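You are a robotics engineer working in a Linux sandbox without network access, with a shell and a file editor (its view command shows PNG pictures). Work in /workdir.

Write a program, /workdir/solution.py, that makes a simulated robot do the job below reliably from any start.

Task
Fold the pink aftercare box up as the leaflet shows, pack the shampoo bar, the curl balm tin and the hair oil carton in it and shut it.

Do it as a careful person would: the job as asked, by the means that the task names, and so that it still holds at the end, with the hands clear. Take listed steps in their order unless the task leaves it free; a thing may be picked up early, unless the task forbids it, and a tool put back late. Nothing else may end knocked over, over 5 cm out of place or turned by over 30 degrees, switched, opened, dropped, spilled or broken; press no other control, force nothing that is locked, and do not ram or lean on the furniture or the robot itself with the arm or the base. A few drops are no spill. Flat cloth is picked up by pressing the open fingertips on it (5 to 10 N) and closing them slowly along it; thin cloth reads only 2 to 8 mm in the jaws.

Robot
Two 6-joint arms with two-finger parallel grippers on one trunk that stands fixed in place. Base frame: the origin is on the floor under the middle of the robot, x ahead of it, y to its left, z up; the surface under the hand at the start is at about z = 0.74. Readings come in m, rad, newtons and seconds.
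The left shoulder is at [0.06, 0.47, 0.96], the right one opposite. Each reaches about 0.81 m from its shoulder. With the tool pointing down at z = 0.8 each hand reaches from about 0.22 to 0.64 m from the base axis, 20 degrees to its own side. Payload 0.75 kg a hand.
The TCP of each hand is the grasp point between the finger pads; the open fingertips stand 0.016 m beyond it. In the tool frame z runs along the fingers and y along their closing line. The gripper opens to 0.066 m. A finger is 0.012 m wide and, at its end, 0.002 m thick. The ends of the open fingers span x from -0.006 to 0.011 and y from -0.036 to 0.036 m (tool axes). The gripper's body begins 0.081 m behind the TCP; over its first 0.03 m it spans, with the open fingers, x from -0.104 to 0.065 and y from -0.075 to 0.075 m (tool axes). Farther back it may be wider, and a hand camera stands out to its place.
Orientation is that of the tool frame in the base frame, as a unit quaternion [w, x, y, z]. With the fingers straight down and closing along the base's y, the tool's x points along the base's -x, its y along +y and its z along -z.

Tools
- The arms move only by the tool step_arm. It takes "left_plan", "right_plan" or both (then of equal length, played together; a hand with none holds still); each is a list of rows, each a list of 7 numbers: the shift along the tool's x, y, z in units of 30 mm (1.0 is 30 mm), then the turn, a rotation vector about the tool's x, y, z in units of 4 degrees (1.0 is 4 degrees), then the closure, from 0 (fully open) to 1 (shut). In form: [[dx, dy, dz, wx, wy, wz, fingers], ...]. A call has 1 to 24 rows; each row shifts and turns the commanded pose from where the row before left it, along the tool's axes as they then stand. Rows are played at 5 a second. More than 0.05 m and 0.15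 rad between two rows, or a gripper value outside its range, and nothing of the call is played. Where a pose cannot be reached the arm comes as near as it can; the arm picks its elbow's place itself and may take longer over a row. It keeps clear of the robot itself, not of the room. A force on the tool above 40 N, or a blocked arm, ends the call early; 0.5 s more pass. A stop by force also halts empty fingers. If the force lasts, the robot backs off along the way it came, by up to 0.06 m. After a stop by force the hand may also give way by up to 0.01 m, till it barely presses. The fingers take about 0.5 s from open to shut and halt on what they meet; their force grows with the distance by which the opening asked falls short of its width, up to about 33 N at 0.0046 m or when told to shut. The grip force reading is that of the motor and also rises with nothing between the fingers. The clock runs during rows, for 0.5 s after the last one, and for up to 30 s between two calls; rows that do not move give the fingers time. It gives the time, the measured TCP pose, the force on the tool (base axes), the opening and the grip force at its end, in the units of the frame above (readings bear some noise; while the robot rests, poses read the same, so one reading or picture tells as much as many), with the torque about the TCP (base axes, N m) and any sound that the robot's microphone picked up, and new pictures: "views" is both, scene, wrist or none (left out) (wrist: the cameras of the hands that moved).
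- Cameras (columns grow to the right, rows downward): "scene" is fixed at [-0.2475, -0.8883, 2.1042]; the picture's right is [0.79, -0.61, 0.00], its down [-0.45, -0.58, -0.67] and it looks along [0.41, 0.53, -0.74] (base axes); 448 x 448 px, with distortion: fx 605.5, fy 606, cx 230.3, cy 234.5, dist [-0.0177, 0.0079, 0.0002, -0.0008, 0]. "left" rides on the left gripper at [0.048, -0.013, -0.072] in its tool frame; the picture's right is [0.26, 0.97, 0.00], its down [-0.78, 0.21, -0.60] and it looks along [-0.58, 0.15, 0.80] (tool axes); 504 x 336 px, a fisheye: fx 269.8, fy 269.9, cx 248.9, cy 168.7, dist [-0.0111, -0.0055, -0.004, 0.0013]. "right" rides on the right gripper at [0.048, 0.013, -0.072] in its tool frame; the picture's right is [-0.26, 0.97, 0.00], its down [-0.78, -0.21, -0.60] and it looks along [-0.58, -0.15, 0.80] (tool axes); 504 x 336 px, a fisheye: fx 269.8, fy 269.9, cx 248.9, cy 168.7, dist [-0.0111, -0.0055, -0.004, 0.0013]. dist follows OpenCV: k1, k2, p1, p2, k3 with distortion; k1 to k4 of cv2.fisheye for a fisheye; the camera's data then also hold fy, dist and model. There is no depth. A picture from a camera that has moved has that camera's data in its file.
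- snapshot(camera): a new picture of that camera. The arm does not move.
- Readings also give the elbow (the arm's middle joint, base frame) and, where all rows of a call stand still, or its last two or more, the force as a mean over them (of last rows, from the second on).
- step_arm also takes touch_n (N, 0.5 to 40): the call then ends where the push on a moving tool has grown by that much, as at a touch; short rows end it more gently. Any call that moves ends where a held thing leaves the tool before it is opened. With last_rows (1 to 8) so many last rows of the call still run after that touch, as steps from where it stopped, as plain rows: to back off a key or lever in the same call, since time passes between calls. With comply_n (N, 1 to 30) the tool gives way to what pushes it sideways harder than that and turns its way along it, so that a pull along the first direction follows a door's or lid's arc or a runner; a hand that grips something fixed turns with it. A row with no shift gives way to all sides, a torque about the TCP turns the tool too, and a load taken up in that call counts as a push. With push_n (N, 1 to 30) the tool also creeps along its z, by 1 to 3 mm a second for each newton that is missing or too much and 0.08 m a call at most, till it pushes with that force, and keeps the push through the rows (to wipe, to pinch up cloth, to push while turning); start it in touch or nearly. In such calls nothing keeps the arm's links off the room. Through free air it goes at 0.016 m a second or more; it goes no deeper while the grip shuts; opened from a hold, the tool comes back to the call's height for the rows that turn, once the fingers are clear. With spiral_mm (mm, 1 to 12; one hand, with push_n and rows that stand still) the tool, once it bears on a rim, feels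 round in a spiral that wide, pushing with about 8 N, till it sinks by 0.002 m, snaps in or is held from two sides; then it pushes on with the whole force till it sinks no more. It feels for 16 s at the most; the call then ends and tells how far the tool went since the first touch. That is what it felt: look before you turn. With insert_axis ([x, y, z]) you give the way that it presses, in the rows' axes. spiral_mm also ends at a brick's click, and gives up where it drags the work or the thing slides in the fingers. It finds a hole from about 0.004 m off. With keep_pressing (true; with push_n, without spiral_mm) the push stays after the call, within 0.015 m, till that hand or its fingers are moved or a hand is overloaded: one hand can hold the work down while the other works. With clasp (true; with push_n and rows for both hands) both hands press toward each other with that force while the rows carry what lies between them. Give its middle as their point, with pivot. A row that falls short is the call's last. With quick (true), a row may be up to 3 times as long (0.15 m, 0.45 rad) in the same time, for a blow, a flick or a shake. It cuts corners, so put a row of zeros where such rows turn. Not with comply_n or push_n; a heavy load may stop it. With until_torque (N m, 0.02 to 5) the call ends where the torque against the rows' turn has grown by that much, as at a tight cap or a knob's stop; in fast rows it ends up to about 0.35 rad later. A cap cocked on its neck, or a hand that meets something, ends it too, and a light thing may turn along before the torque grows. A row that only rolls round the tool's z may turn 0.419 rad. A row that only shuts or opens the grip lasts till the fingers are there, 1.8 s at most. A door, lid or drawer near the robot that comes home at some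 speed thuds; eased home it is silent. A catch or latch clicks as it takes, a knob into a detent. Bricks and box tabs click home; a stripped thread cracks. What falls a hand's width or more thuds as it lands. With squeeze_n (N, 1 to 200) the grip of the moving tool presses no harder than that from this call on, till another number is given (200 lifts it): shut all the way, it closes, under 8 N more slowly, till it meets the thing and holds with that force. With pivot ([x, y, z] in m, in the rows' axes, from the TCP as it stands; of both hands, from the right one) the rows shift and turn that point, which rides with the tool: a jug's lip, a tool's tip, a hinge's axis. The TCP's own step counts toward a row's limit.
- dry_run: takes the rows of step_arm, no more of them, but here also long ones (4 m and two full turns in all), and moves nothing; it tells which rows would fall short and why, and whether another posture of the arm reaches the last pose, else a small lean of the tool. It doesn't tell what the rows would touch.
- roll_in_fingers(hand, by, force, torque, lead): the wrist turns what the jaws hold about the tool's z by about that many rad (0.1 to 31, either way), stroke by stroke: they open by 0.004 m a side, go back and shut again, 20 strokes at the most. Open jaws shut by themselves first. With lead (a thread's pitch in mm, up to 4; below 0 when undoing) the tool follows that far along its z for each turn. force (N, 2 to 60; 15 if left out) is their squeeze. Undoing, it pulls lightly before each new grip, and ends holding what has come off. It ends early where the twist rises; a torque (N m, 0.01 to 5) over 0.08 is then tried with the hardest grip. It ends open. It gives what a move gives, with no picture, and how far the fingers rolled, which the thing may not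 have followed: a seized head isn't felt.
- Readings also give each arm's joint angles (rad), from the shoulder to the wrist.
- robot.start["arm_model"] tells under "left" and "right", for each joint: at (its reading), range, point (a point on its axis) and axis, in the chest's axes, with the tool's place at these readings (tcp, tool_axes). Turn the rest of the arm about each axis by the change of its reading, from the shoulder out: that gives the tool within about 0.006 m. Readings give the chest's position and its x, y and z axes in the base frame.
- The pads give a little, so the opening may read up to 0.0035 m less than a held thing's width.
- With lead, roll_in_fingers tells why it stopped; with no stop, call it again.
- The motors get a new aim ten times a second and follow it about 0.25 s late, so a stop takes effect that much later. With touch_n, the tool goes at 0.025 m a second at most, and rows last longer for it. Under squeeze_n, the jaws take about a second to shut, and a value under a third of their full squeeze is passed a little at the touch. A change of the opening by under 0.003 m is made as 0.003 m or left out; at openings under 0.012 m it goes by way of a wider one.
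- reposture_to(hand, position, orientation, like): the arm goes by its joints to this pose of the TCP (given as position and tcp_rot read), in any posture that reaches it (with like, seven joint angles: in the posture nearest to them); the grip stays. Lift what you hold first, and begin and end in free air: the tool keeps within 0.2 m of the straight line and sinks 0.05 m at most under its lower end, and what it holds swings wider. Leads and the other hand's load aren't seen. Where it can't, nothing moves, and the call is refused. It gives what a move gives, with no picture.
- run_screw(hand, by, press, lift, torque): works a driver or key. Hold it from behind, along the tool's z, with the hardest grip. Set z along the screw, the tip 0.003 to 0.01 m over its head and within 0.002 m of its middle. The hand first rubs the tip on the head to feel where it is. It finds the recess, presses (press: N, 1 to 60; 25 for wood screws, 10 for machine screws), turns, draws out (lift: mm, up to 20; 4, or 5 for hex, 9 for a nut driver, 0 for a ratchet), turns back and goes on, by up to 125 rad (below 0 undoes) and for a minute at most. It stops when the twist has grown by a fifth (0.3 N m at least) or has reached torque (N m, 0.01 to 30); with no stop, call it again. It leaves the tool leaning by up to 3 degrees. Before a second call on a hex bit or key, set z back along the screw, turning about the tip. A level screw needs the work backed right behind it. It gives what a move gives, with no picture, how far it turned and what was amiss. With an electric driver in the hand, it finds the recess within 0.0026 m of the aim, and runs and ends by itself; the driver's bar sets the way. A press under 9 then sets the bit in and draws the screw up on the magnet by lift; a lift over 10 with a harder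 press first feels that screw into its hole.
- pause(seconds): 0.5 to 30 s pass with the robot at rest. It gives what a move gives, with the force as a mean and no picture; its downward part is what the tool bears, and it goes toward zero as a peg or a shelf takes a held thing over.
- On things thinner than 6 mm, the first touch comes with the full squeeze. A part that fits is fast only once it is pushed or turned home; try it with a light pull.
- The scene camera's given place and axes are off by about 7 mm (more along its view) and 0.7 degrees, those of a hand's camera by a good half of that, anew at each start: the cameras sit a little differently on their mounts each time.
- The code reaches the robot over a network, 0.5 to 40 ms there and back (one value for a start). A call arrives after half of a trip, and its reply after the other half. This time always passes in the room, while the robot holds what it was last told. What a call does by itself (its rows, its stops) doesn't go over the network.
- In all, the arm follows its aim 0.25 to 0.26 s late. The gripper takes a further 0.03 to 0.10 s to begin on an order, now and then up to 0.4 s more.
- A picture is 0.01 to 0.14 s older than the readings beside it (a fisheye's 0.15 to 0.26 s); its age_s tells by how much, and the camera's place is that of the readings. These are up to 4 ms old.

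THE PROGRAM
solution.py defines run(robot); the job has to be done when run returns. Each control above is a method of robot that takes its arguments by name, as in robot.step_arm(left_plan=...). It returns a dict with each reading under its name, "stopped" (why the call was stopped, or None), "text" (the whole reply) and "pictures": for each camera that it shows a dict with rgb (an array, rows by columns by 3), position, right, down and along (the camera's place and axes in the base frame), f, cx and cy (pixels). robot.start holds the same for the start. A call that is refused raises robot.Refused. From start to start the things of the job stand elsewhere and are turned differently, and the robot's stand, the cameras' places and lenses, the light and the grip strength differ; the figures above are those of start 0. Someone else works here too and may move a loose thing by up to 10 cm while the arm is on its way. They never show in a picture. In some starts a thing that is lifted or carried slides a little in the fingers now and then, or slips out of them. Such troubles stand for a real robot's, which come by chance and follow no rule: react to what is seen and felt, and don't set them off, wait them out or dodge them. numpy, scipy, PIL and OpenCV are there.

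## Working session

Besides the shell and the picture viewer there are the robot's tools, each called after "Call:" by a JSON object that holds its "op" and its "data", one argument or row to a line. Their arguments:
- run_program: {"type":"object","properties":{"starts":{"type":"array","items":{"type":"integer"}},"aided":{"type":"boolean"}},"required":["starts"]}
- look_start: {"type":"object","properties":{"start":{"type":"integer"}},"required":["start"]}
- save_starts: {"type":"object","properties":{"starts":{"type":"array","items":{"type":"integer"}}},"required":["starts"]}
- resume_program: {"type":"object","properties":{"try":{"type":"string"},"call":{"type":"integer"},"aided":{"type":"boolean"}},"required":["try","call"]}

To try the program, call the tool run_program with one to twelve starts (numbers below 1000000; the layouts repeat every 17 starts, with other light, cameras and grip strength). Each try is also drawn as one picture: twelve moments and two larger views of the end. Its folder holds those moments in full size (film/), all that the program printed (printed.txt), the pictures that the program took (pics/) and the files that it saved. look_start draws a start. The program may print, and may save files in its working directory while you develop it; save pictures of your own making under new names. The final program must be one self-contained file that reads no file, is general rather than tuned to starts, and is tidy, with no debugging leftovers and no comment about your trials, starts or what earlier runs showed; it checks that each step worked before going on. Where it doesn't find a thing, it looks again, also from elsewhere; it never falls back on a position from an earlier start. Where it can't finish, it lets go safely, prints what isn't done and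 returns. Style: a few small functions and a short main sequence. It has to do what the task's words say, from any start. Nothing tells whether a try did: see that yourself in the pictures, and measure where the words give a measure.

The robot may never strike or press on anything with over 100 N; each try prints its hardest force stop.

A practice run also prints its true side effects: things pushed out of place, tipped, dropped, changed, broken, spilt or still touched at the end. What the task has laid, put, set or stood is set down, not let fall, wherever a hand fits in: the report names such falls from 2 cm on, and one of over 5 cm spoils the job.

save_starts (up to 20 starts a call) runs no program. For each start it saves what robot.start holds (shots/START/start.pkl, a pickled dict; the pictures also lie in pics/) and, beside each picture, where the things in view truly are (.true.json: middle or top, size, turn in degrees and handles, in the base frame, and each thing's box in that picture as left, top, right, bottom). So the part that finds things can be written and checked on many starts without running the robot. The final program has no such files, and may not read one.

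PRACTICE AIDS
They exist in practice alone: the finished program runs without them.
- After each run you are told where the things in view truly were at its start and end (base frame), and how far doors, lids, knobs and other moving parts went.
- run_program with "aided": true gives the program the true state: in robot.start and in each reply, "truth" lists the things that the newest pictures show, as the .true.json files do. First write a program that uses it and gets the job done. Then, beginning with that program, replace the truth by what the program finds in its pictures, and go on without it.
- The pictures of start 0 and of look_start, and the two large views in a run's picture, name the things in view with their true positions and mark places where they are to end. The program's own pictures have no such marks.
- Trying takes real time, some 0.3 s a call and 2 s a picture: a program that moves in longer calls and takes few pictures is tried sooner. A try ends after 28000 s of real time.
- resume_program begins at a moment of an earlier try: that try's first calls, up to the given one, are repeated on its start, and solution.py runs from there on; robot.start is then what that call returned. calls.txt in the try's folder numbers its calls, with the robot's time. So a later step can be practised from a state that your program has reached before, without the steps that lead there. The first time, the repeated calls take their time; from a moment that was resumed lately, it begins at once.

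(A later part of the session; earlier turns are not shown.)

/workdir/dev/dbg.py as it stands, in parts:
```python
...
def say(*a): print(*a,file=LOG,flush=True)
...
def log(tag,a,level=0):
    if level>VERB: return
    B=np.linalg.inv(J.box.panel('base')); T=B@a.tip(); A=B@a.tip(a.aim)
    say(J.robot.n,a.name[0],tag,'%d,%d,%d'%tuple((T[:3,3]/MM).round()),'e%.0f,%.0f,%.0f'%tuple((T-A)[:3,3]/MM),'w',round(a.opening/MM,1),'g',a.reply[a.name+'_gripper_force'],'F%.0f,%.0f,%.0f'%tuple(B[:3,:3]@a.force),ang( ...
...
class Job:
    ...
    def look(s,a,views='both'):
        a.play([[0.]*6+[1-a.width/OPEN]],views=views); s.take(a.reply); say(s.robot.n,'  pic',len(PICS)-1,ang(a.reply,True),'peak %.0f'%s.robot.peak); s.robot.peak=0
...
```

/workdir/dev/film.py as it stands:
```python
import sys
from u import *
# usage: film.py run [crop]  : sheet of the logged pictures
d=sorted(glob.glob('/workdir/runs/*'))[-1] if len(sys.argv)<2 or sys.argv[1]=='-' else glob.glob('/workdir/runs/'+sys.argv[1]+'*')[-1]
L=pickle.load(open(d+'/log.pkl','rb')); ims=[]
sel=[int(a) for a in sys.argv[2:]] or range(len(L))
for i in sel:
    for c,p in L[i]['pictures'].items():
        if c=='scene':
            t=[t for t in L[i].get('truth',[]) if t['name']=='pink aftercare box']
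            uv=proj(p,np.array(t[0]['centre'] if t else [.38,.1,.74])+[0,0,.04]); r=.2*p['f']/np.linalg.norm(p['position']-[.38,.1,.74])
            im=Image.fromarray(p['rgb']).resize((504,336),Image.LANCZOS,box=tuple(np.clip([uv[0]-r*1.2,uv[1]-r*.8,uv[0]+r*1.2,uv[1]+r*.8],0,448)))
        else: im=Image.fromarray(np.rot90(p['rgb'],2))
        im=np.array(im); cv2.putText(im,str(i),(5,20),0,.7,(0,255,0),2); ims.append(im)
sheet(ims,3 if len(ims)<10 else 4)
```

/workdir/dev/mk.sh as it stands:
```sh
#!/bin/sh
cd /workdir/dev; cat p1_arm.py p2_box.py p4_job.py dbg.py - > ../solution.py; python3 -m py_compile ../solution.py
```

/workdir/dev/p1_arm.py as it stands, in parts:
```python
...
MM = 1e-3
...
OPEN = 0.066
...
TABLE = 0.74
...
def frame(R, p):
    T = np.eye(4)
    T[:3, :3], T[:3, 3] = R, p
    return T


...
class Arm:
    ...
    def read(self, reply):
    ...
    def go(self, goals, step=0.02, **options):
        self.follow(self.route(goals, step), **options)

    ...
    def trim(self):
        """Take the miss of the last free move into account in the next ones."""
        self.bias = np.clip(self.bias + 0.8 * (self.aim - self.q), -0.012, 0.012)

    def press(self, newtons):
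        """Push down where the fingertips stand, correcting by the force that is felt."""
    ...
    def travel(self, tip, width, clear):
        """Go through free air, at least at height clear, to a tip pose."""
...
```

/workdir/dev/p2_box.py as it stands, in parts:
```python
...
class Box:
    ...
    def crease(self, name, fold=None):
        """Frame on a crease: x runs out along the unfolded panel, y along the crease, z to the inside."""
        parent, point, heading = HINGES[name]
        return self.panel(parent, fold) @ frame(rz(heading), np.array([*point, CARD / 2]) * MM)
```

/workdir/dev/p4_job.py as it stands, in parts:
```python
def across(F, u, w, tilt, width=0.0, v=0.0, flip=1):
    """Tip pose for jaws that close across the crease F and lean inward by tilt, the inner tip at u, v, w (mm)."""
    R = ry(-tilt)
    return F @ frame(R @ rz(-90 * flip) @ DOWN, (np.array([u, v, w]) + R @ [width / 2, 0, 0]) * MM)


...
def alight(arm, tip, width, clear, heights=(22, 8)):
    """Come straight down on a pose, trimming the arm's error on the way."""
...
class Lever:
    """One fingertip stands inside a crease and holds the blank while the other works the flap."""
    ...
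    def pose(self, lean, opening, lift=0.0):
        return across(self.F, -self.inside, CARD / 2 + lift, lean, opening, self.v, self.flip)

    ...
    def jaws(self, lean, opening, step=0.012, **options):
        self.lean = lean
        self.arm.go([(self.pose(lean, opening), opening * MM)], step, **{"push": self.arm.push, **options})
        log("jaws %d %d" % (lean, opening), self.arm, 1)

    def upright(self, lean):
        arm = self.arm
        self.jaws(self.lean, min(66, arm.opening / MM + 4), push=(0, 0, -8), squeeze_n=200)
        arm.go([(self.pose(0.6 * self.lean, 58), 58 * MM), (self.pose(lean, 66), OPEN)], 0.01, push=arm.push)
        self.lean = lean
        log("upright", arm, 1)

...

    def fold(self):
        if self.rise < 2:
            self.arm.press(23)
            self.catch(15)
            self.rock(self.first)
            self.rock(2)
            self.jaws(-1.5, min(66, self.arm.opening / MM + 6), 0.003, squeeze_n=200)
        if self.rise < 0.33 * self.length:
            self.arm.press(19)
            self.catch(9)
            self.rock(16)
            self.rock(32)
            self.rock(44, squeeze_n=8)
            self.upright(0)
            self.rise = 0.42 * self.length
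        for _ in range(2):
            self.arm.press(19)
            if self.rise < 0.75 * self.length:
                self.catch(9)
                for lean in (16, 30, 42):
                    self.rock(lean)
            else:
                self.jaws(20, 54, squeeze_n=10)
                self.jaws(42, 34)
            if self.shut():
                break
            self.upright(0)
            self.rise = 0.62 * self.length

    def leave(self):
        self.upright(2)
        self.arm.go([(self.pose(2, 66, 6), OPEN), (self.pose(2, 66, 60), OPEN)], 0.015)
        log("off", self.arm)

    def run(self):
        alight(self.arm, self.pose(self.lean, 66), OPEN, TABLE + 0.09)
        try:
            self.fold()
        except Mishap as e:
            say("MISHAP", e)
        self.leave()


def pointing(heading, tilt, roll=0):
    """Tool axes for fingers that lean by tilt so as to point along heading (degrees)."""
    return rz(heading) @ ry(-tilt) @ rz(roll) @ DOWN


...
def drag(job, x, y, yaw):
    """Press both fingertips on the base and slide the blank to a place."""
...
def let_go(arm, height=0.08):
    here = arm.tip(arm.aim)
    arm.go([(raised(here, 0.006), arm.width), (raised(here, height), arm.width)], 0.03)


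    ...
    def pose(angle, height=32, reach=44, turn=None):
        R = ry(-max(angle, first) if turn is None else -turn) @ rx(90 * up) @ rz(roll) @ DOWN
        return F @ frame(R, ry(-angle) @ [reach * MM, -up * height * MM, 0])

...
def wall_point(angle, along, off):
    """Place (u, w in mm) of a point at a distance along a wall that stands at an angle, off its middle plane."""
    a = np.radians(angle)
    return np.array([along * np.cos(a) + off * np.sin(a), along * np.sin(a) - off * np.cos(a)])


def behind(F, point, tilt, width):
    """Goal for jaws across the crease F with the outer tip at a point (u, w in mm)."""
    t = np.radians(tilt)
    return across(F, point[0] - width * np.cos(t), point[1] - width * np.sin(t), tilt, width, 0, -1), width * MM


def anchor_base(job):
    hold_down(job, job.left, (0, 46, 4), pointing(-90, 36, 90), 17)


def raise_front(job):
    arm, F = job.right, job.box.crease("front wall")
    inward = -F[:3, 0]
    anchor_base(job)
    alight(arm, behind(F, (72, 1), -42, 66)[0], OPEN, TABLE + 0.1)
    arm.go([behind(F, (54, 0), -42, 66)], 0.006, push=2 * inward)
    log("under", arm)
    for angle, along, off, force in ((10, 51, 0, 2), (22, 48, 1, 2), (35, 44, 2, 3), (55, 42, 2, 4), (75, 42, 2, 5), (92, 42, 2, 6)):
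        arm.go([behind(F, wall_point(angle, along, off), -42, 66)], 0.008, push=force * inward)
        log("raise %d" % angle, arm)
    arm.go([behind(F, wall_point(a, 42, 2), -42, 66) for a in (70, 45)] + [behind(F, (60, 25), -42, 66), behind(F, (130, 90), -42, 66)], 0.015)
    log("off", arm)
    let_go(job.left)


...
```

```bash
cd /workdir/dev; ./lg | grep -v '^left\|^right\|^chest' | cut -c1-220; python3 film.py
```

```text
384 r wall 0,-54,60 e0,-1,-3 w 65.9 g 0.4 F-5,-9,2 (347 93 0 y0 t0) rsi:74 lsi:74 rfe:96 rbe:82 lfe:96 lbe:82 fw:88 wt:9 iw:69
385 r down 60 3,-58,55 e3,2,5 w 44.5 g 0.2 F-4,-6,4 (346 93 0 y0 t0) rsi:76 lsi:76 fw:90 wt:8
386 r down 48 3,-56,51 e3,5,11 w 44.1 g 6.3 F-3,-3,14 (346 93 0 y0 t0) rsi:77 lsi:77 rfe:99 lfe:100 fw:92 wt:6 iw:77
387 r down 38 3,-56,49 e3,7,18 w 43.5 g 8.6 F-5,-5,21 (346 93 0 y0 t0) lsi:78 iw:82
388 r down 32 3,-56,47 e3,9,21 w 42.6 g 12.4 F-3,-4,24 (346 93 0 y0 t0) rsi:79 lsi:79 wt:5 iw:87
389   pic 0 (346 93 0 y0 t0) rsi:79 lsi:79 rfe:99 rbe:82 lfe:99 lbe:82 fw:92 wt:5 iw:89 peak 24
390 r curl -27 4,-57,46 e3,10,18 w 38.9 g 11.3 F-2,-3,18 (346 93 0 y0 t0) rsi:81 lsi:81 rfe:98 lfe:98 wt:6 iw:95
391 r curl -22 3,-64,33 e2,4,4 w 26.7 g 3.6 F-1,-3,6 (346 93 0 y0 t0) rsi:85 lsi:85 rfe:90 lfe:90 fw:90 wt:23 iw:116
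392 r curl -16 3,-66,32 e2,5,5 w 21.1 g 13.0 F-2,-5,2 (346 93 0 y0 t0) rsi:86 lsi:86 wt:30 iw:119
393 r curl -11 3,-69,32 e2,4,7 w 15.7 g 12.3 F8,12,1 (346 93 0 y0 t0) rsi:87 lsi:87 fw:90 wt:35 iw:124
394 r pinch 3,-69,32 e2,4,7 w 15.3 g 11.5 F7,11,-0 (346 93 0 y0 t0)
395   pic 1 (346 93 0 y0 t0) rsi:87 lsi:87 rfe:90 rbe:82 lfe:90 lbe:82 fw:90 wt:36 iw:124 peak 18
396 r pinch hard 3,-71,32 e2,2,7 w 9.9 g 22.5 F2,5,2 (346 93 0 y0 t0) wt:50
397 r press 6 3,-72,31 e2,1,6 w 8.1 g 30.2 F-1,-1,14 (346 93 0 y0 t0) wt:57 iw:122
398 r press 12 3,-72,31 e2,1,6 w 8.0 g 30.1 F2,2,21 (346 93 0 y0 t0) rsi:88 lsi:88 wt:59 iw:121
399 r press 18 3,-72,31 e2,1,5 w 8.1 g 29.9 F-4,-6,22 (346 93 0 y0 t0)
time_s: 620.6
400 r open -3,-74,17 e-4,-0,-9 w 20.4 g 0.8 F-2,-2,-3 (346 93 0 y0 t0) wt:53
401   pic 2 (346 93 0 y0 t0) rsi:88 lsi:88 rfe:90 rbe:82 lfe:90 lbe:82 fw:90 wt:52 iw:120 peak 23
```

View /tmp/a.png

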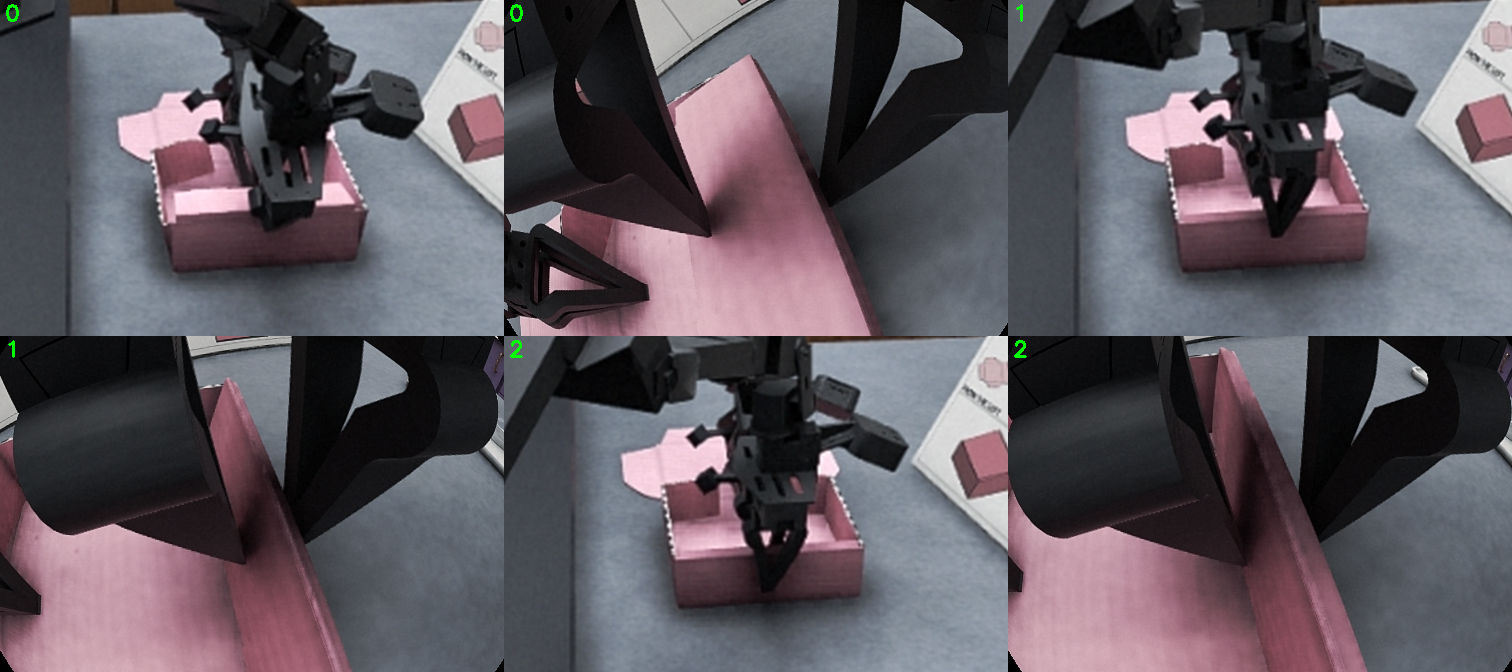

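```bash
cd /workdir/dev
(cat flap.txt; cat <<'E'
N0=158
VERB=1
def run(robot):
    job=Job(robot); a=job.left
    for name,flip in(('left side',-1),('right side',1)):
        L=Lever(a,job.box.crease(name),49.3,76,0,flip); L.inside=45
        alight(a,L.pose(1,66),OPEN,TABLE+.09); a.press(19)
        L.jaws(20,64,squeeze_n=10); L.jaws(42,56); L.jaws(42,40,.003); L.jaws(42,28,.003)
        for S,w in((10,22),(16,19),(24,16),(33,12)):
            L.jaws(42,w,.002,squeeze_n=S,wait=3)
        L.jaws(42,30,.003,push=(0,0,-12),squeeze_n=200)
        L.leave(); job.look(a)
E
) | ./mk.sh;  python3 fake.py 7 '((.39,.19,0),{"right side":77,"left side":77})' | tail -3
```

```text
call 196 {'left': (8, 'rail', 'left side')}
call 197 {'left': (12, 'rail', 'left side')}
ok 199 calls 60 s
```

Call:
{"op": "resume_program", "data": {
  "try": "runs/025_start7",
  "call": 158,
  "aided": true
}}

```text
start 7: the program crashed; ended at 270 s after 17 calls; force stops 0; side effects: care left side is still touched; picture: runs/030_start7/film.png
truly, at the start (base frame, m): pink aftercare box middle [0.379, 0.065, 0.741], turned 5.0 degrees; shampoo bar middle [0.49, -0.268, 0.754], turned 107.0 degrees; pink aftercare box inside top [0.379, 0.067, 0.743], turned 5.0 degrees; curl balm tin middle [0.414, -0.286, 0.754], turned 95.0 degrees; hair oil carton middle [0.343, -0.302, 0.754], turned 100.0 degrees; pink aftercare box left side middle [0.273, 0.056, 0.741], turned to -0.0 degrees (shut 90.0, open 0.0); pink aftercare box back wall middle [0.37, 0.166, 0.741], turned to -0.0 degrees (shut 90.0, open 0.0); pink aftercare box left back ear middle [0.265, 0.156, 0.741], turned to 0.0 degrees (shut 90.0, open 0.0); pink aftercare box front wall middle [0.388, -0.036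, 0.741], turned to -0.0 degrees (shut 90.0, open 0.0); pink aftercare box right side middle [0.485, 0.075, 0.741], turned to -0.0 degrees (shut 90.0, open 0.0); pink aftercare box left front ear middle [0.283, -0.046, 0.741], turned to -0.0 degrees (shut 90.0, open 0.0); pink aftercare box wall top middle [0.391, -0.064, 0.741], turned to -0.0 degrees (shut 90.0, open 0.0); pink aftercare box right back ear middle [0.476, 0.175, 0.741], turned to 0.0 degrees (shut 90.0, open 0.0); goods tray middle [0.417, -0.285, 0.745], turned 103.0 degrees; pink aftercare box inner wall middle [0.393, -0.091, 0.741], turned to 0.0 degrees (shut 90.0, open 0.0); pink aftercare box right front ear middle [0.494, -0.028, 0.741], turned to -0.0 degrees (shut 90.0, open 0.0)
truly, at the end (base frame, m): pink aftercare box middle [0.397, 0.183, 0.741], turned 0.0 degrees; shampoo bar middle [0.49, -0.268, 0.754], turned 107.0 degrees; pink aftercare box inside top [0.397, 0.184, 0.743], turned 0.0 degrees; curl balm tin middle [0.414, -0.286, 0.754], turned 95.0 degrees; hair oil carton middle [0.343, -0.302, 0.754], turned 100.0 degrees; pink aftercare box left side middle [0.338, 0.182, 0.752], turned to 155.0 degrees (shut 90.0, open 0.0); pink aftercare box left front ear middle [0.327, 0.095, 0.775], turned to -61.2 degrees (shut 90.0, open 0.0); pink aftercare box left back ear middle [0.327, 0.269, 0.774], turned to -61.1 degrees (shut 90.0, open 0.0); pink aftercare box front wall middle [0.397, 0.081, 0.742], turned to 0.1 degrees (shut 90.0, open 0.0); pink aftercare box back wall middle [0.396, 0.284, 0.742], turned to 0.0 degrees (shut 90.0, open 0.0); pink aftercare box right side middle [0.484, 0.183, 0.765], turned to 75.2 degrees (shut 90.0, open 0.0); pink aftercare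 box wall top middle [0.397, 0.053, 0.742], turned to -0.0 degrees (shut 90.0, open 0.0); pink aftercare box inner wall middle [0.397, 0.026, 0.742], turned to -0.0 degrees (shut 90.0, open 0.0); pink aftercare box right front ear middle [0.485, 0.08, 0.765], turned to -0.9 degrees (shut 90.0, open 0.0); pink aftercare box right back ear middle [0.485, 0.284, 0.765], turned to -0.9 degrees (shut 90.0, open 0.0); goods tray middle [0.417, -0.285, 0.745], turned 103.0 degrees
truly, parts that move: pink aftercare box left side turns from 90 (shut) to 0 (open) degrees: -0 at the start, -0 to 155 on the way, 155 at the end; pink aftercare box back wall turns from 90 (shut) to 0 (open) degrees: -0 at the start, -0 to 0.1 on the way, 0 at the end; pink aftercare box left back ear turns from 90 (shut) to 0 (open) degrees: 0 at the start, -61.1 to 0.1 on the way, -61.1 at the end; pink aftercare box front wall turns from 90 (shut) to 0 (open) degrees: -0 at the start, -0 to 0.2 on the way, 0.1 at the end; pink aftercare box right side turns from 90 (shut) to 0 (open) degrees: -0 at the start, -0 to 139.4 on the way, 75.2 at the end; pink aftercare box left front ear turns from 90 (shut) to 0 (open) degrees: -0 at the start, -61.2 to -0 on the way, -61.2 at the end; pink aftercare box wall top turns from 90 (shut) to 0 (open) degrees: -0 at the start, -0 to -0 on the way, -0 at the end; pink aftercare box right back ear turns from 90 (shut) to 0 (open) degrees: 0 at the start, -6.1 to 0.1 on the way, -0.9 at the end
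Traceback (most recent call last):
  File "solution.py", line 595, in run
    L.jaws(42,w,.002,squeeze_n=S,wait=3)
    ~~~~~~^^^^^^^^^^^^^^^^^^^^^^^^^^^^^^
  File "solution.py", line 329, in jaws
    self.arm.go([(self.pose(lean, opening), opening * MM)], step, **{"push": self.arm.push, **options})
    ~~~~~~~~~~~^^^^^^^^^^^^^^^^^^^^^^^^^^^^^^^^^^^^^^^^^^^^^^^^^^^^^^^^^^^^^^^^^^^^^^^^^^^^^^^^^^^^^^^^
  File "solution.py", line 181, in go
    self.follow(self.route(goals, step), **options)
    ~~~~~~~~~~~^^^^^^^^^^^^^^^^^^^^^^^^^^^^^^^^^^^^
  File "solution.py", line 178, in follow
    self.play(rows + [[0.0] * 6 + rows[-1][6:]] * wait, **options)
    ~~~~~~~~~^^^^^^^^^^^^^^^^^^^^^^^^^^^^^^^^^^^^^^^^^^^^^^^^^^^^^
  File "solution.py", line 156, in play
    raise Mishap(self.reply["stopped"])
<run_path>.Mishap: stopped in row 4 (left hand): the held thing left the tool; the commanded pose is now the measured one
```

```bash
cd /workdir/dev; ./lg | cut -c1-220
```

```text
169 l jaws 20 64 -68,2,14 e-1,2,-0 w 63.6 g 0.0 F-7,5,22 (397 183 0 y0 t0) rsi:75 lsi:80 lfe:-1 lbe:-1
170 l jaws 42 56 -58,2,21 e-0,2,-1 w 53.9 g 0.0 F-6,4,22 (396 183 0 y0 t0) lsi:105
171 l jaws 42 40 -53,2,16 e-2,2,-1 w 37.7 g 0.1 F-6,5,23 (396 183 0 y0 t0) lsi:124
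172 l jaws 42 28 -50,2,12 e-3,2,0 w 27.0 g 1.2 F-8,5,23 (396 183 0 y0 t0) lsi:138 lfe:-7 lbe:-7
173 l jaws 42 22 -49,2,11 e-5,2,1 w 22.8 g 5.3 F-8,4,24 (396 183 0 y0 t0) lsi:145 lfe:-24 lbe:-24
174 l jaws 42 19 -49,2,10 e-5,2,1 w 19.9 g 6.7 F-11,5,25 (396 183 0 y0 t0) lsi:150 lfe:-38 lbe:-38
175 STOP stopped in row 4 (left hand): the held thing left the tool; the commanded pose is now the measured one
```

```bash
cd /workdir/dev
python3 - <<'E'
s=open('p4_job.py').read()
i=s.index('def raise_front'); s=s[:i]+'''def ahead(F, point, tilt, width):
    """Goal for jaws across the crease F with the inner tip at a point (u, w in mm)."""
    return across(F, *point, tilt, width, 0, -1), width * MM


def raise_front(job):
    arm, F = job.right, job.box.crease("front wall")
    inward = -F[:3, 0]
    anchor_base(job)
    alight(arm, behind(F, (114, 1.5), -42, 50)[0], 50 * MM, TABLE + 0.1)
    path = (93, 1), (87, 27), (73, 49), (54, 67), (31, 80), (-8, 79), (-22, 71), (-28, 62)
    for point in path:
        arm.go([behind(F, point, -42, 50)], 0.008, push=inward)
        log("raise %d %d" % point, arm)
    arm.go([behind(F, point, -42, 50) for point in ((-8, 80), (40, 78), (75, 65), (130, 100))], 0.02)
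    log("off", arm)
    let_go(job.left)


def roll_home(job):
    arm, F = job.right, job.box.crease("front wall")
    fold = job.box.fold
    anchor_base(job)
    flap = fold["front wall"] + fold["wall top"] + fold["inner wall"]
    start = wall_point(fold["front wall"], 49, 0) + wall_point(flap, 26, 16)
    arm.travel(ahead(F, start + [50, 25], -40, 30)[0], 30 * MM, TABLE + 0.1)
    arm.go([ahead(F, start, -40, 40)], 0.015)
    arm.trim()
    for point, tilt, width in (((15, 70), -40, 50), ((-19, 70), -40, 50), ((-30, 61), -40, 52), ((-30, 52), -30, 50),
                               ((-27, 43), -20, 42), ((-22, 34), -12, 36), ((-15, 29), 0, 28), ((-9, 28), 3, 18)):
        arm.go([ahead(F, point, tilt, width)], 0.006)
        log("curl %d %d" % point, arm)
    job.look(arm)
    arm.go([ahead(F, (-4, 28), 3, 0)], 0.004, squeeze_n=12, wait=6)
    log("pinch", arm)
    arm.go([ahead(F, (-4, 28), 3, 0)], 0.004, squeeze_n=200, wait=6)
    log("pinch hard", arm)
    arm.go([ahead(F, (-18, 30), 3, 30)], 0.004)
    log("open", arm)
    arm.go([ahead(F, (-18, 80), 3, 30)], 0.01)
    log("up", arm)
    job.look(arm)
'''
s=s.replace("    def fold(self):\n        if self.rise < 2:","    def lift(self):\n        if self.rise < 2:").replace("            self.rise = 0.42 * self.length\n        for _ in range(2):","            self.rise = 0.42 * self.length\n\n    def fold(self):\n        self.lift()\n        for _ in range(2):")
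s=s.replace("    def run(self):","    def run(self, fully=True):").replace("            self.fold()\n","            self.fold() if fully else self.lift()\n")
s=s.replace("pointing(-90, 36, 90), 17)","pointing(-90, 36, 90), 14)")
open('p4_job.py','w').write(s)
E
(cat flap.txt; cat <<'E'
N0=232
def run(robot):
    job=Job(robot); a=job.left; b=job.right
    F=job.box.crease('wall top')@frame(np.eye(3),[3.45*MM,0,0])
    Lever(a,F,50,0,0,-1,24).run(False); job.look(a)
    raise_front(job); job.look(b)
    b.travel(frame(pointing(30,10),[.27,-.36,.9]),OPEN,.9)
    drag(job,.335,.075,0); job.look(a)
    say('DRAGGED',job.robot.n)
    roll_home(job)
E
) | ./mk.sh;  python3 fake.py 7 '((.345,.09,0),{"right side":77,"left side":77,"right front ear":83,"left front ear":83,"right back ear":83,"left back ear":83,"wall top":30,"inner wall":5,"front wall":38})' | tail
```

```text
call 249 {'left': (0, 'd405', 'right side')}
call 250 {'left': (0, 'd405', 'right side')}
call 251 {'left': (1, 'd405', 'right side')}
call 300 {'right': (12, 'eye', 'inner wall')}
call 301 {'right': (12, 'eye', 'inner wall')}
call 307 {'hands': (35, 'rail', 'rail')}
call 308 {'hands': (35, 'rail', 'rail')}
ok 311 calls 115 s
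```

Call:
{"op": "resume_program", "data": {
  "try": "runs/027_start7",
  "call": 232,
  "aided": true
}}

```text
start 7: the program crashed; ended at 497 s after 82 calls; force stops 1, the hardest at 40 N; side effects: care is still touched; care inner is still touched; picture: runs/031_start7/film.png
truly, at the start (base frame, m): pink aftercare box middle [0.379, 0.065, 0.741], turned 5.0 degrees; shampoo bar middle [0.49, -0.268, 0.754], turned 107.0 degrees; pink aftercare box inside top [0.379, 0.067, 0.743], turned 5.0 degrees; curl balm tin middle [0.414, -0.286, 0.754], turned 95.0 degrees; hair oil carton middle [0.343, -0.302, 0.754], turned 100.0 degrees; pink aftercare box left side middle [0.273, 0.056, 0.741], turned to -0.0 degrees (shut 90.0, open 0.0); pink aftercare box back wall middle [0.37, 0.166, 0.741], turned to -0.0 degrees (shut 90.0, open 0.0); pink aftercare box left back ear middle [0.265, 0.156, 0.741], turned to 0.0 degrees (shut 90.0, open 0.0); pink aftercare box front wall middle [0.388, -0.036, 0.741], turned to -0.0 degrees (shut 90.0, open 0.0); pink aftercare box right side middle [0.485, 0.075, 0.741], turned to -0.0 degrees (shut 90.0, open 0.0); pink aftercare box left front ear middle [0.283, -0.046, 0.741], turned to -0.0 degrees (shut 90.0, open 0.0); pink aftercare box wall top middle [0.391, -0.064, 0.741], turned to -0.0 degrees (shut 90.0, open 0.0); pink aftercare box right back ear middle [0.476, 0.175, 0.741], turned to 0.0 degrees (shut 90.0, open 0.0); goods tray middle [0.417, -0.285, 0.745], turned 103.0 degrees; pink aftercare box inner wall middle [0.393, -0.091, 0.741], turned to 0.0 degrees (shut 90.0, open 0.0); pink aftercare box right front ear middle [0.494, -0.028, 0.741], turned to -0.0 degrees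 (shut 90.0, open 0.0)
truly, at the end (base frame, m): pink aftercare box middle [0.334, 0.075, 0.741], turned -3.0 degrees; shampoo bar middle [0.49, -0.268, 0.754], turned 107.0 degrees; pink aftercare box inside top [0.334, 0.076, 0.743], turned -3.0 degrees; curl balm tin middle [0.414, -0.286, 0.754], turned 95.0 degrees; hair oil carton middle [0.343, -0.302, 0.754], turned 100.0 degrees; pink aftercare box wall top middle [0.33, 0.006, 0.791], turned to 66.4 degrees (shut 90.0, open 0.0); pink aftercare box inner wall middle [0.332, 0.033, 0.793], turned to 17.3 degrees (shut 90.0, open 0.0); pink aftercare box front wall middle [0.33, 0.0, 0.766], turned to 94.9 degrees (shut 90.0, open 0.0); pink aftercare box back wall middle [0.34, 0.176, 0.742], turned to 0.0 degrees (shut 90.0, open 0.0); pink aftercare box right back ear middle [0.397, 0.148, 0.77], turned to 82.5 degrees (shut 90.0, open 0.0); pink aftercare box left back ear middle [0.28, 0.155, 0.77], turned to 81.8 degrees (shut 90.0, open 0.0); pink aftercare box right front ear middle [0.402, 0.022, 0.768], turned to 148.1 degrees (shut 90.0, open 0.0); pink aftercare box left front ear middle [0.261, 0.03, 0.768], turned to 147.9 degrees (shut 90.0, open 0.0); pink aftercare box right side middle [0.42, 0.07, 0.766], turned to 80.1 degrees (shut 90.0, open 0.0); pink aftercare box left side middle [0.248, 0.08, 0.766], turned to 80.2 degrees (shut 90.0, open 0.0); pink aftercare box lid middle [0.346, 0.272, 0.742], turned to -0.0 degrees (shut 90.0, open 0.0)
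truly, parts that move: pink aftercare box left side turns from 90 (shut) to 0 (open) degrees: -0 at the start, -0 to 88.2 on the way, 80.2 at the end; pink aftercare box back wall turns from 90 (shut) to 0 (open) degrees: -0 at the start, -0.8 to 0.1 on the way, 0 at the end; pink aftercare box left back ear turns from 90 (shut) to 0 (open) degrees: 0 at the start, -1.3 to 161 on the way, 81.8 at the end; pink aftercare box front wall turns from 90 (shut) to 0 (open) degrees: -0 at the start, -1.1 to 105.3 on the way, 94.9 at the end; pink aftercare box right side turns from 90 (shut) to 0 (open) degrees: -0 at the start, -0 to 80.1 on the way, 80.1 at the end; pink aftercare box left front ear turns from 90 (shut) to 0 (open) degrees: -0 at the start, -1.2 to 159.3 on the way, 147.9 at the end; pink aftercare box wall top turns from 90 (shut) to 0 (open) degrees: -0 at the start, -0.1 to 67.3 on the way, 66.4 at the end; pink aftercare box right back ear turns from 90 (shut) to 0 (open) degrees: 0 at the start, 0 to 83.1 on the way, 82.5 at the end
Traceback (most recent call last):
  File "solution.py", line 608, in run
    roll_home(job)
    ~~~~~~~~~^^^^^
  File "solution.py", line 532, in roll_home
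    arm.go([ahead(F, (-18, 30), 3, 30)], 0.004)
    ~~~~~~^^^^^^^^^^^^^^^^^^^^^^^^^^^^^^^^^^^^^
  File "solution.py", line 181, in go
    self.follow(self.route(goals, step), **options)
    ~~~~~~~~~~~^^^^^^^^^^^^^^^^^^^^^^^^^^^^^^^^^^^^
  File "solution.py", line 178, in follow
    self.play(rows + [[0.0] * 6 + rows[-1][6:]] * wait, **options)
    ~~~~~~~~~^^^^^^^^^^^^^^^^^^^^^^^^^^^^^^^^^^^^^^^^^^^^^^^^^^^^^
  File "solution.py", line 156, in play
    raise Mishap(self.reply["stopped"])
<run_path>.Mishap: stopped in row 1 (right hand): the force on the tool passed its limit at 40 N (the readings are from after the stop); the commanded pose is now the measured one
```

```bash
cd /workdir/dev; ./lg | cut -c1-220; python3 film.py
```

```text
255 l off -1,-157,60 e-1,-3,-3 w 65.9 g 0.1 F1,-1,-4 (382 192 1 y0 t0) rsi:76 lsi:77 rfe:83 rbe:83 lfe:82 lbe:82 wt:6 iw:8
256   pic 0 (382 192 1 y0 t0) rsi:76 lsi:77 rfe:83 rbe:83 lfe:82 lbe:82 wt:6 iw:8 peak 30
262 l holds 0,47,3 e0,1,-1 w 0.0 g 25.9 F2,-2,15 (382 192 0 y0 t0)
268 r raise 93 1 -1,-149,21 e-1,2,1 w 50.0 g 0.2 F-4,-5,3 (382 193 0 y0 t0)
269 r raise 87 27 -1,-145,41 e-1,0,-5 w 50.1 g 0.8 F1,0,-3 (382 193 0 y0 t0) fw:7 wt:11 iw:13
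270 r raise 73 49 -1,-134,59 e-1,-3,-8 w 50.3 g 1.0 F0,-0,-7 (382 193 0 y0 t0) fw:16 wt:15 iw:17
271 r raise 54 67 0,-114,84 e-0,-2,-1 w 50.3 g 0.7 F-5,-8,0 (382 193 0 y0 t0) fw:35 wt:18 iw:20
272 r raise 31 80 0,-91,99 e0,-2,1 w 50.1 g 0.4 F-7,-8,0 (382 193 0 y0 t0) fw:53
273 r raise -8 79 4,-52,101 e4,-2,3 w 50.0 g 0.2 F-6,-10,2 (382 193 0 y0 t0) lsi:75 rfe:87 lfe:87 fw:81 wt:16 iw:18
274 r raise -22 71 3,-36,97 e3,-1,7 w 49.8 g 0.1 F-7,-10,4 (382 193 0 y0 t0) rfe:95 lfe:95 fw:92 wt:18 iw:20
275 r raise -28 62 3,-28,91 e3,1,11 w 49.6 g 0.0 F-6,-9,6 (382 193 0 y0 t0) rfe:107 lfe:107 fw:94 wt:25 iw:26
276 r off 0,-189,117 e0,-1,-1 w 49.8 g 0.0 F5,5,-2 (382 193 0 y0 t0) rfe:83 lfe:82 fw:47 wt:10 iw:11
278   pic 1 (380 195 1 y1 t0) rsi:75 lsi:75 rfe:83 rbe:83 lfe:82 lbe:82 fw:46 wt:9 iw:11 peak 17
287 l slid -34,-84,3 e13,15,0 w 49.6 g 0.0 F-1,10,16 (348 93 0 y-2 t0) fw:44
288 l slid -42,-99,3 e18,16,0 w 49.3 g 0.0 F2,10,17 (341 78 0 y-3 t0)
289 l slid -45,-102,3 e20,13,0 w 49.1 g 0.0 F6,3,18 (338 75 0 y-3 t0)
292   pic 2 (334 75 1 y-3 t0) rsi:75 lsi:75 rfe:83 rbe:83 lfe:81 lbe:82 fw:44 wt:9 iw:11 peak 20
DRAGGED 292
299 l holds 2,47,3 e2,1,-1 w 0.0 g 24.8 F-2,0,14 (334 75 0 y-3 t0)
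303 r curl 15 70 3,-112,55 e3,-2,-1 w 50.7 g 0.1 F-4,-5,2 (334 75 0 y-3 t0) rsi:75 lsi:74 rfe:85 lfe:85 fw:75
304 r curl -19 70 5,-80,54 e5,-4,-2 w 50.4 g 0.0 F-2,-9,2 (334 75 0 y-3 t0) rfe:111 lfe:110 fw:95 wt:18 iw:17
305 r curl -30 61 5,-69,48 e5,-3,2 w 50.7 g 0.2 F-2,-7,7 (334 75 0 y-3 t0) rsi:72 lsi:69 rfe:145 lfe:137 fw:102 wt:23 iw:22
306 r curl -30 52 5,-66,47 e5,2,6 w 51.0 g 1.2 F-3,-5,7 (334 75 0 y-3 t0) rsi:68 lsi:67 rfe:147 lfe:142 fw:105 wt:33 iw:24
307 r curl -27 43 5,-62,50 e5,7,13 w 42.1 g 1.8 F-2,-5,10 (334 75 0 y-3 t0) rsi:67 rfe:142 wt:38
308 r curl -22 34 6,-59,52 e6,13,21 w 36.4 g 2.8 F-2,-3,15 (334 75 0 y-3 t0) rsi:68 rfe:145 lfe:145 wt:39 iw:25
309 r curl -15 29 6,-58,56 e6,17,26 w 28.8 g 3.8 F-0,1,16 (334 75 0 y-3 t0) lsi:68 fw:102 wt:45
310 r curl -9 28 6,-60,58 e6,17,28 w 18.9 g 3.3 F0,-0,19 (334 75 0 y-3 t0) rfe:139 lfe:139 fw:94 wt:54
311   pic 3 (334 75 0 y-3 t0) rsi:68 lsi:68 rfe:139 rbe:82 lfe:139 lbe:82 fw:94 wt:54 iw:24 peak 19
312 r pinch 6,-56,57 e6,17,28 w 0.0 g 22.9 F-0,-1,19 (334 75 0 y-3 t0) rsi:71 lsi:71 rfe:136 lfe:136 fw:86 wt:66 iw:21
313 r pinch hard 6,-56,57 e6,16,28 w 0.0 g 22.5 F0,-2,20 (334 75 0 y-3 t0) wt:67 iw:20
314 STOP stopped in row 1 (right hand): the force on the tool passed its limit at 40 N (the readings are from after the stop); the commanded pose is now the measured one
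```

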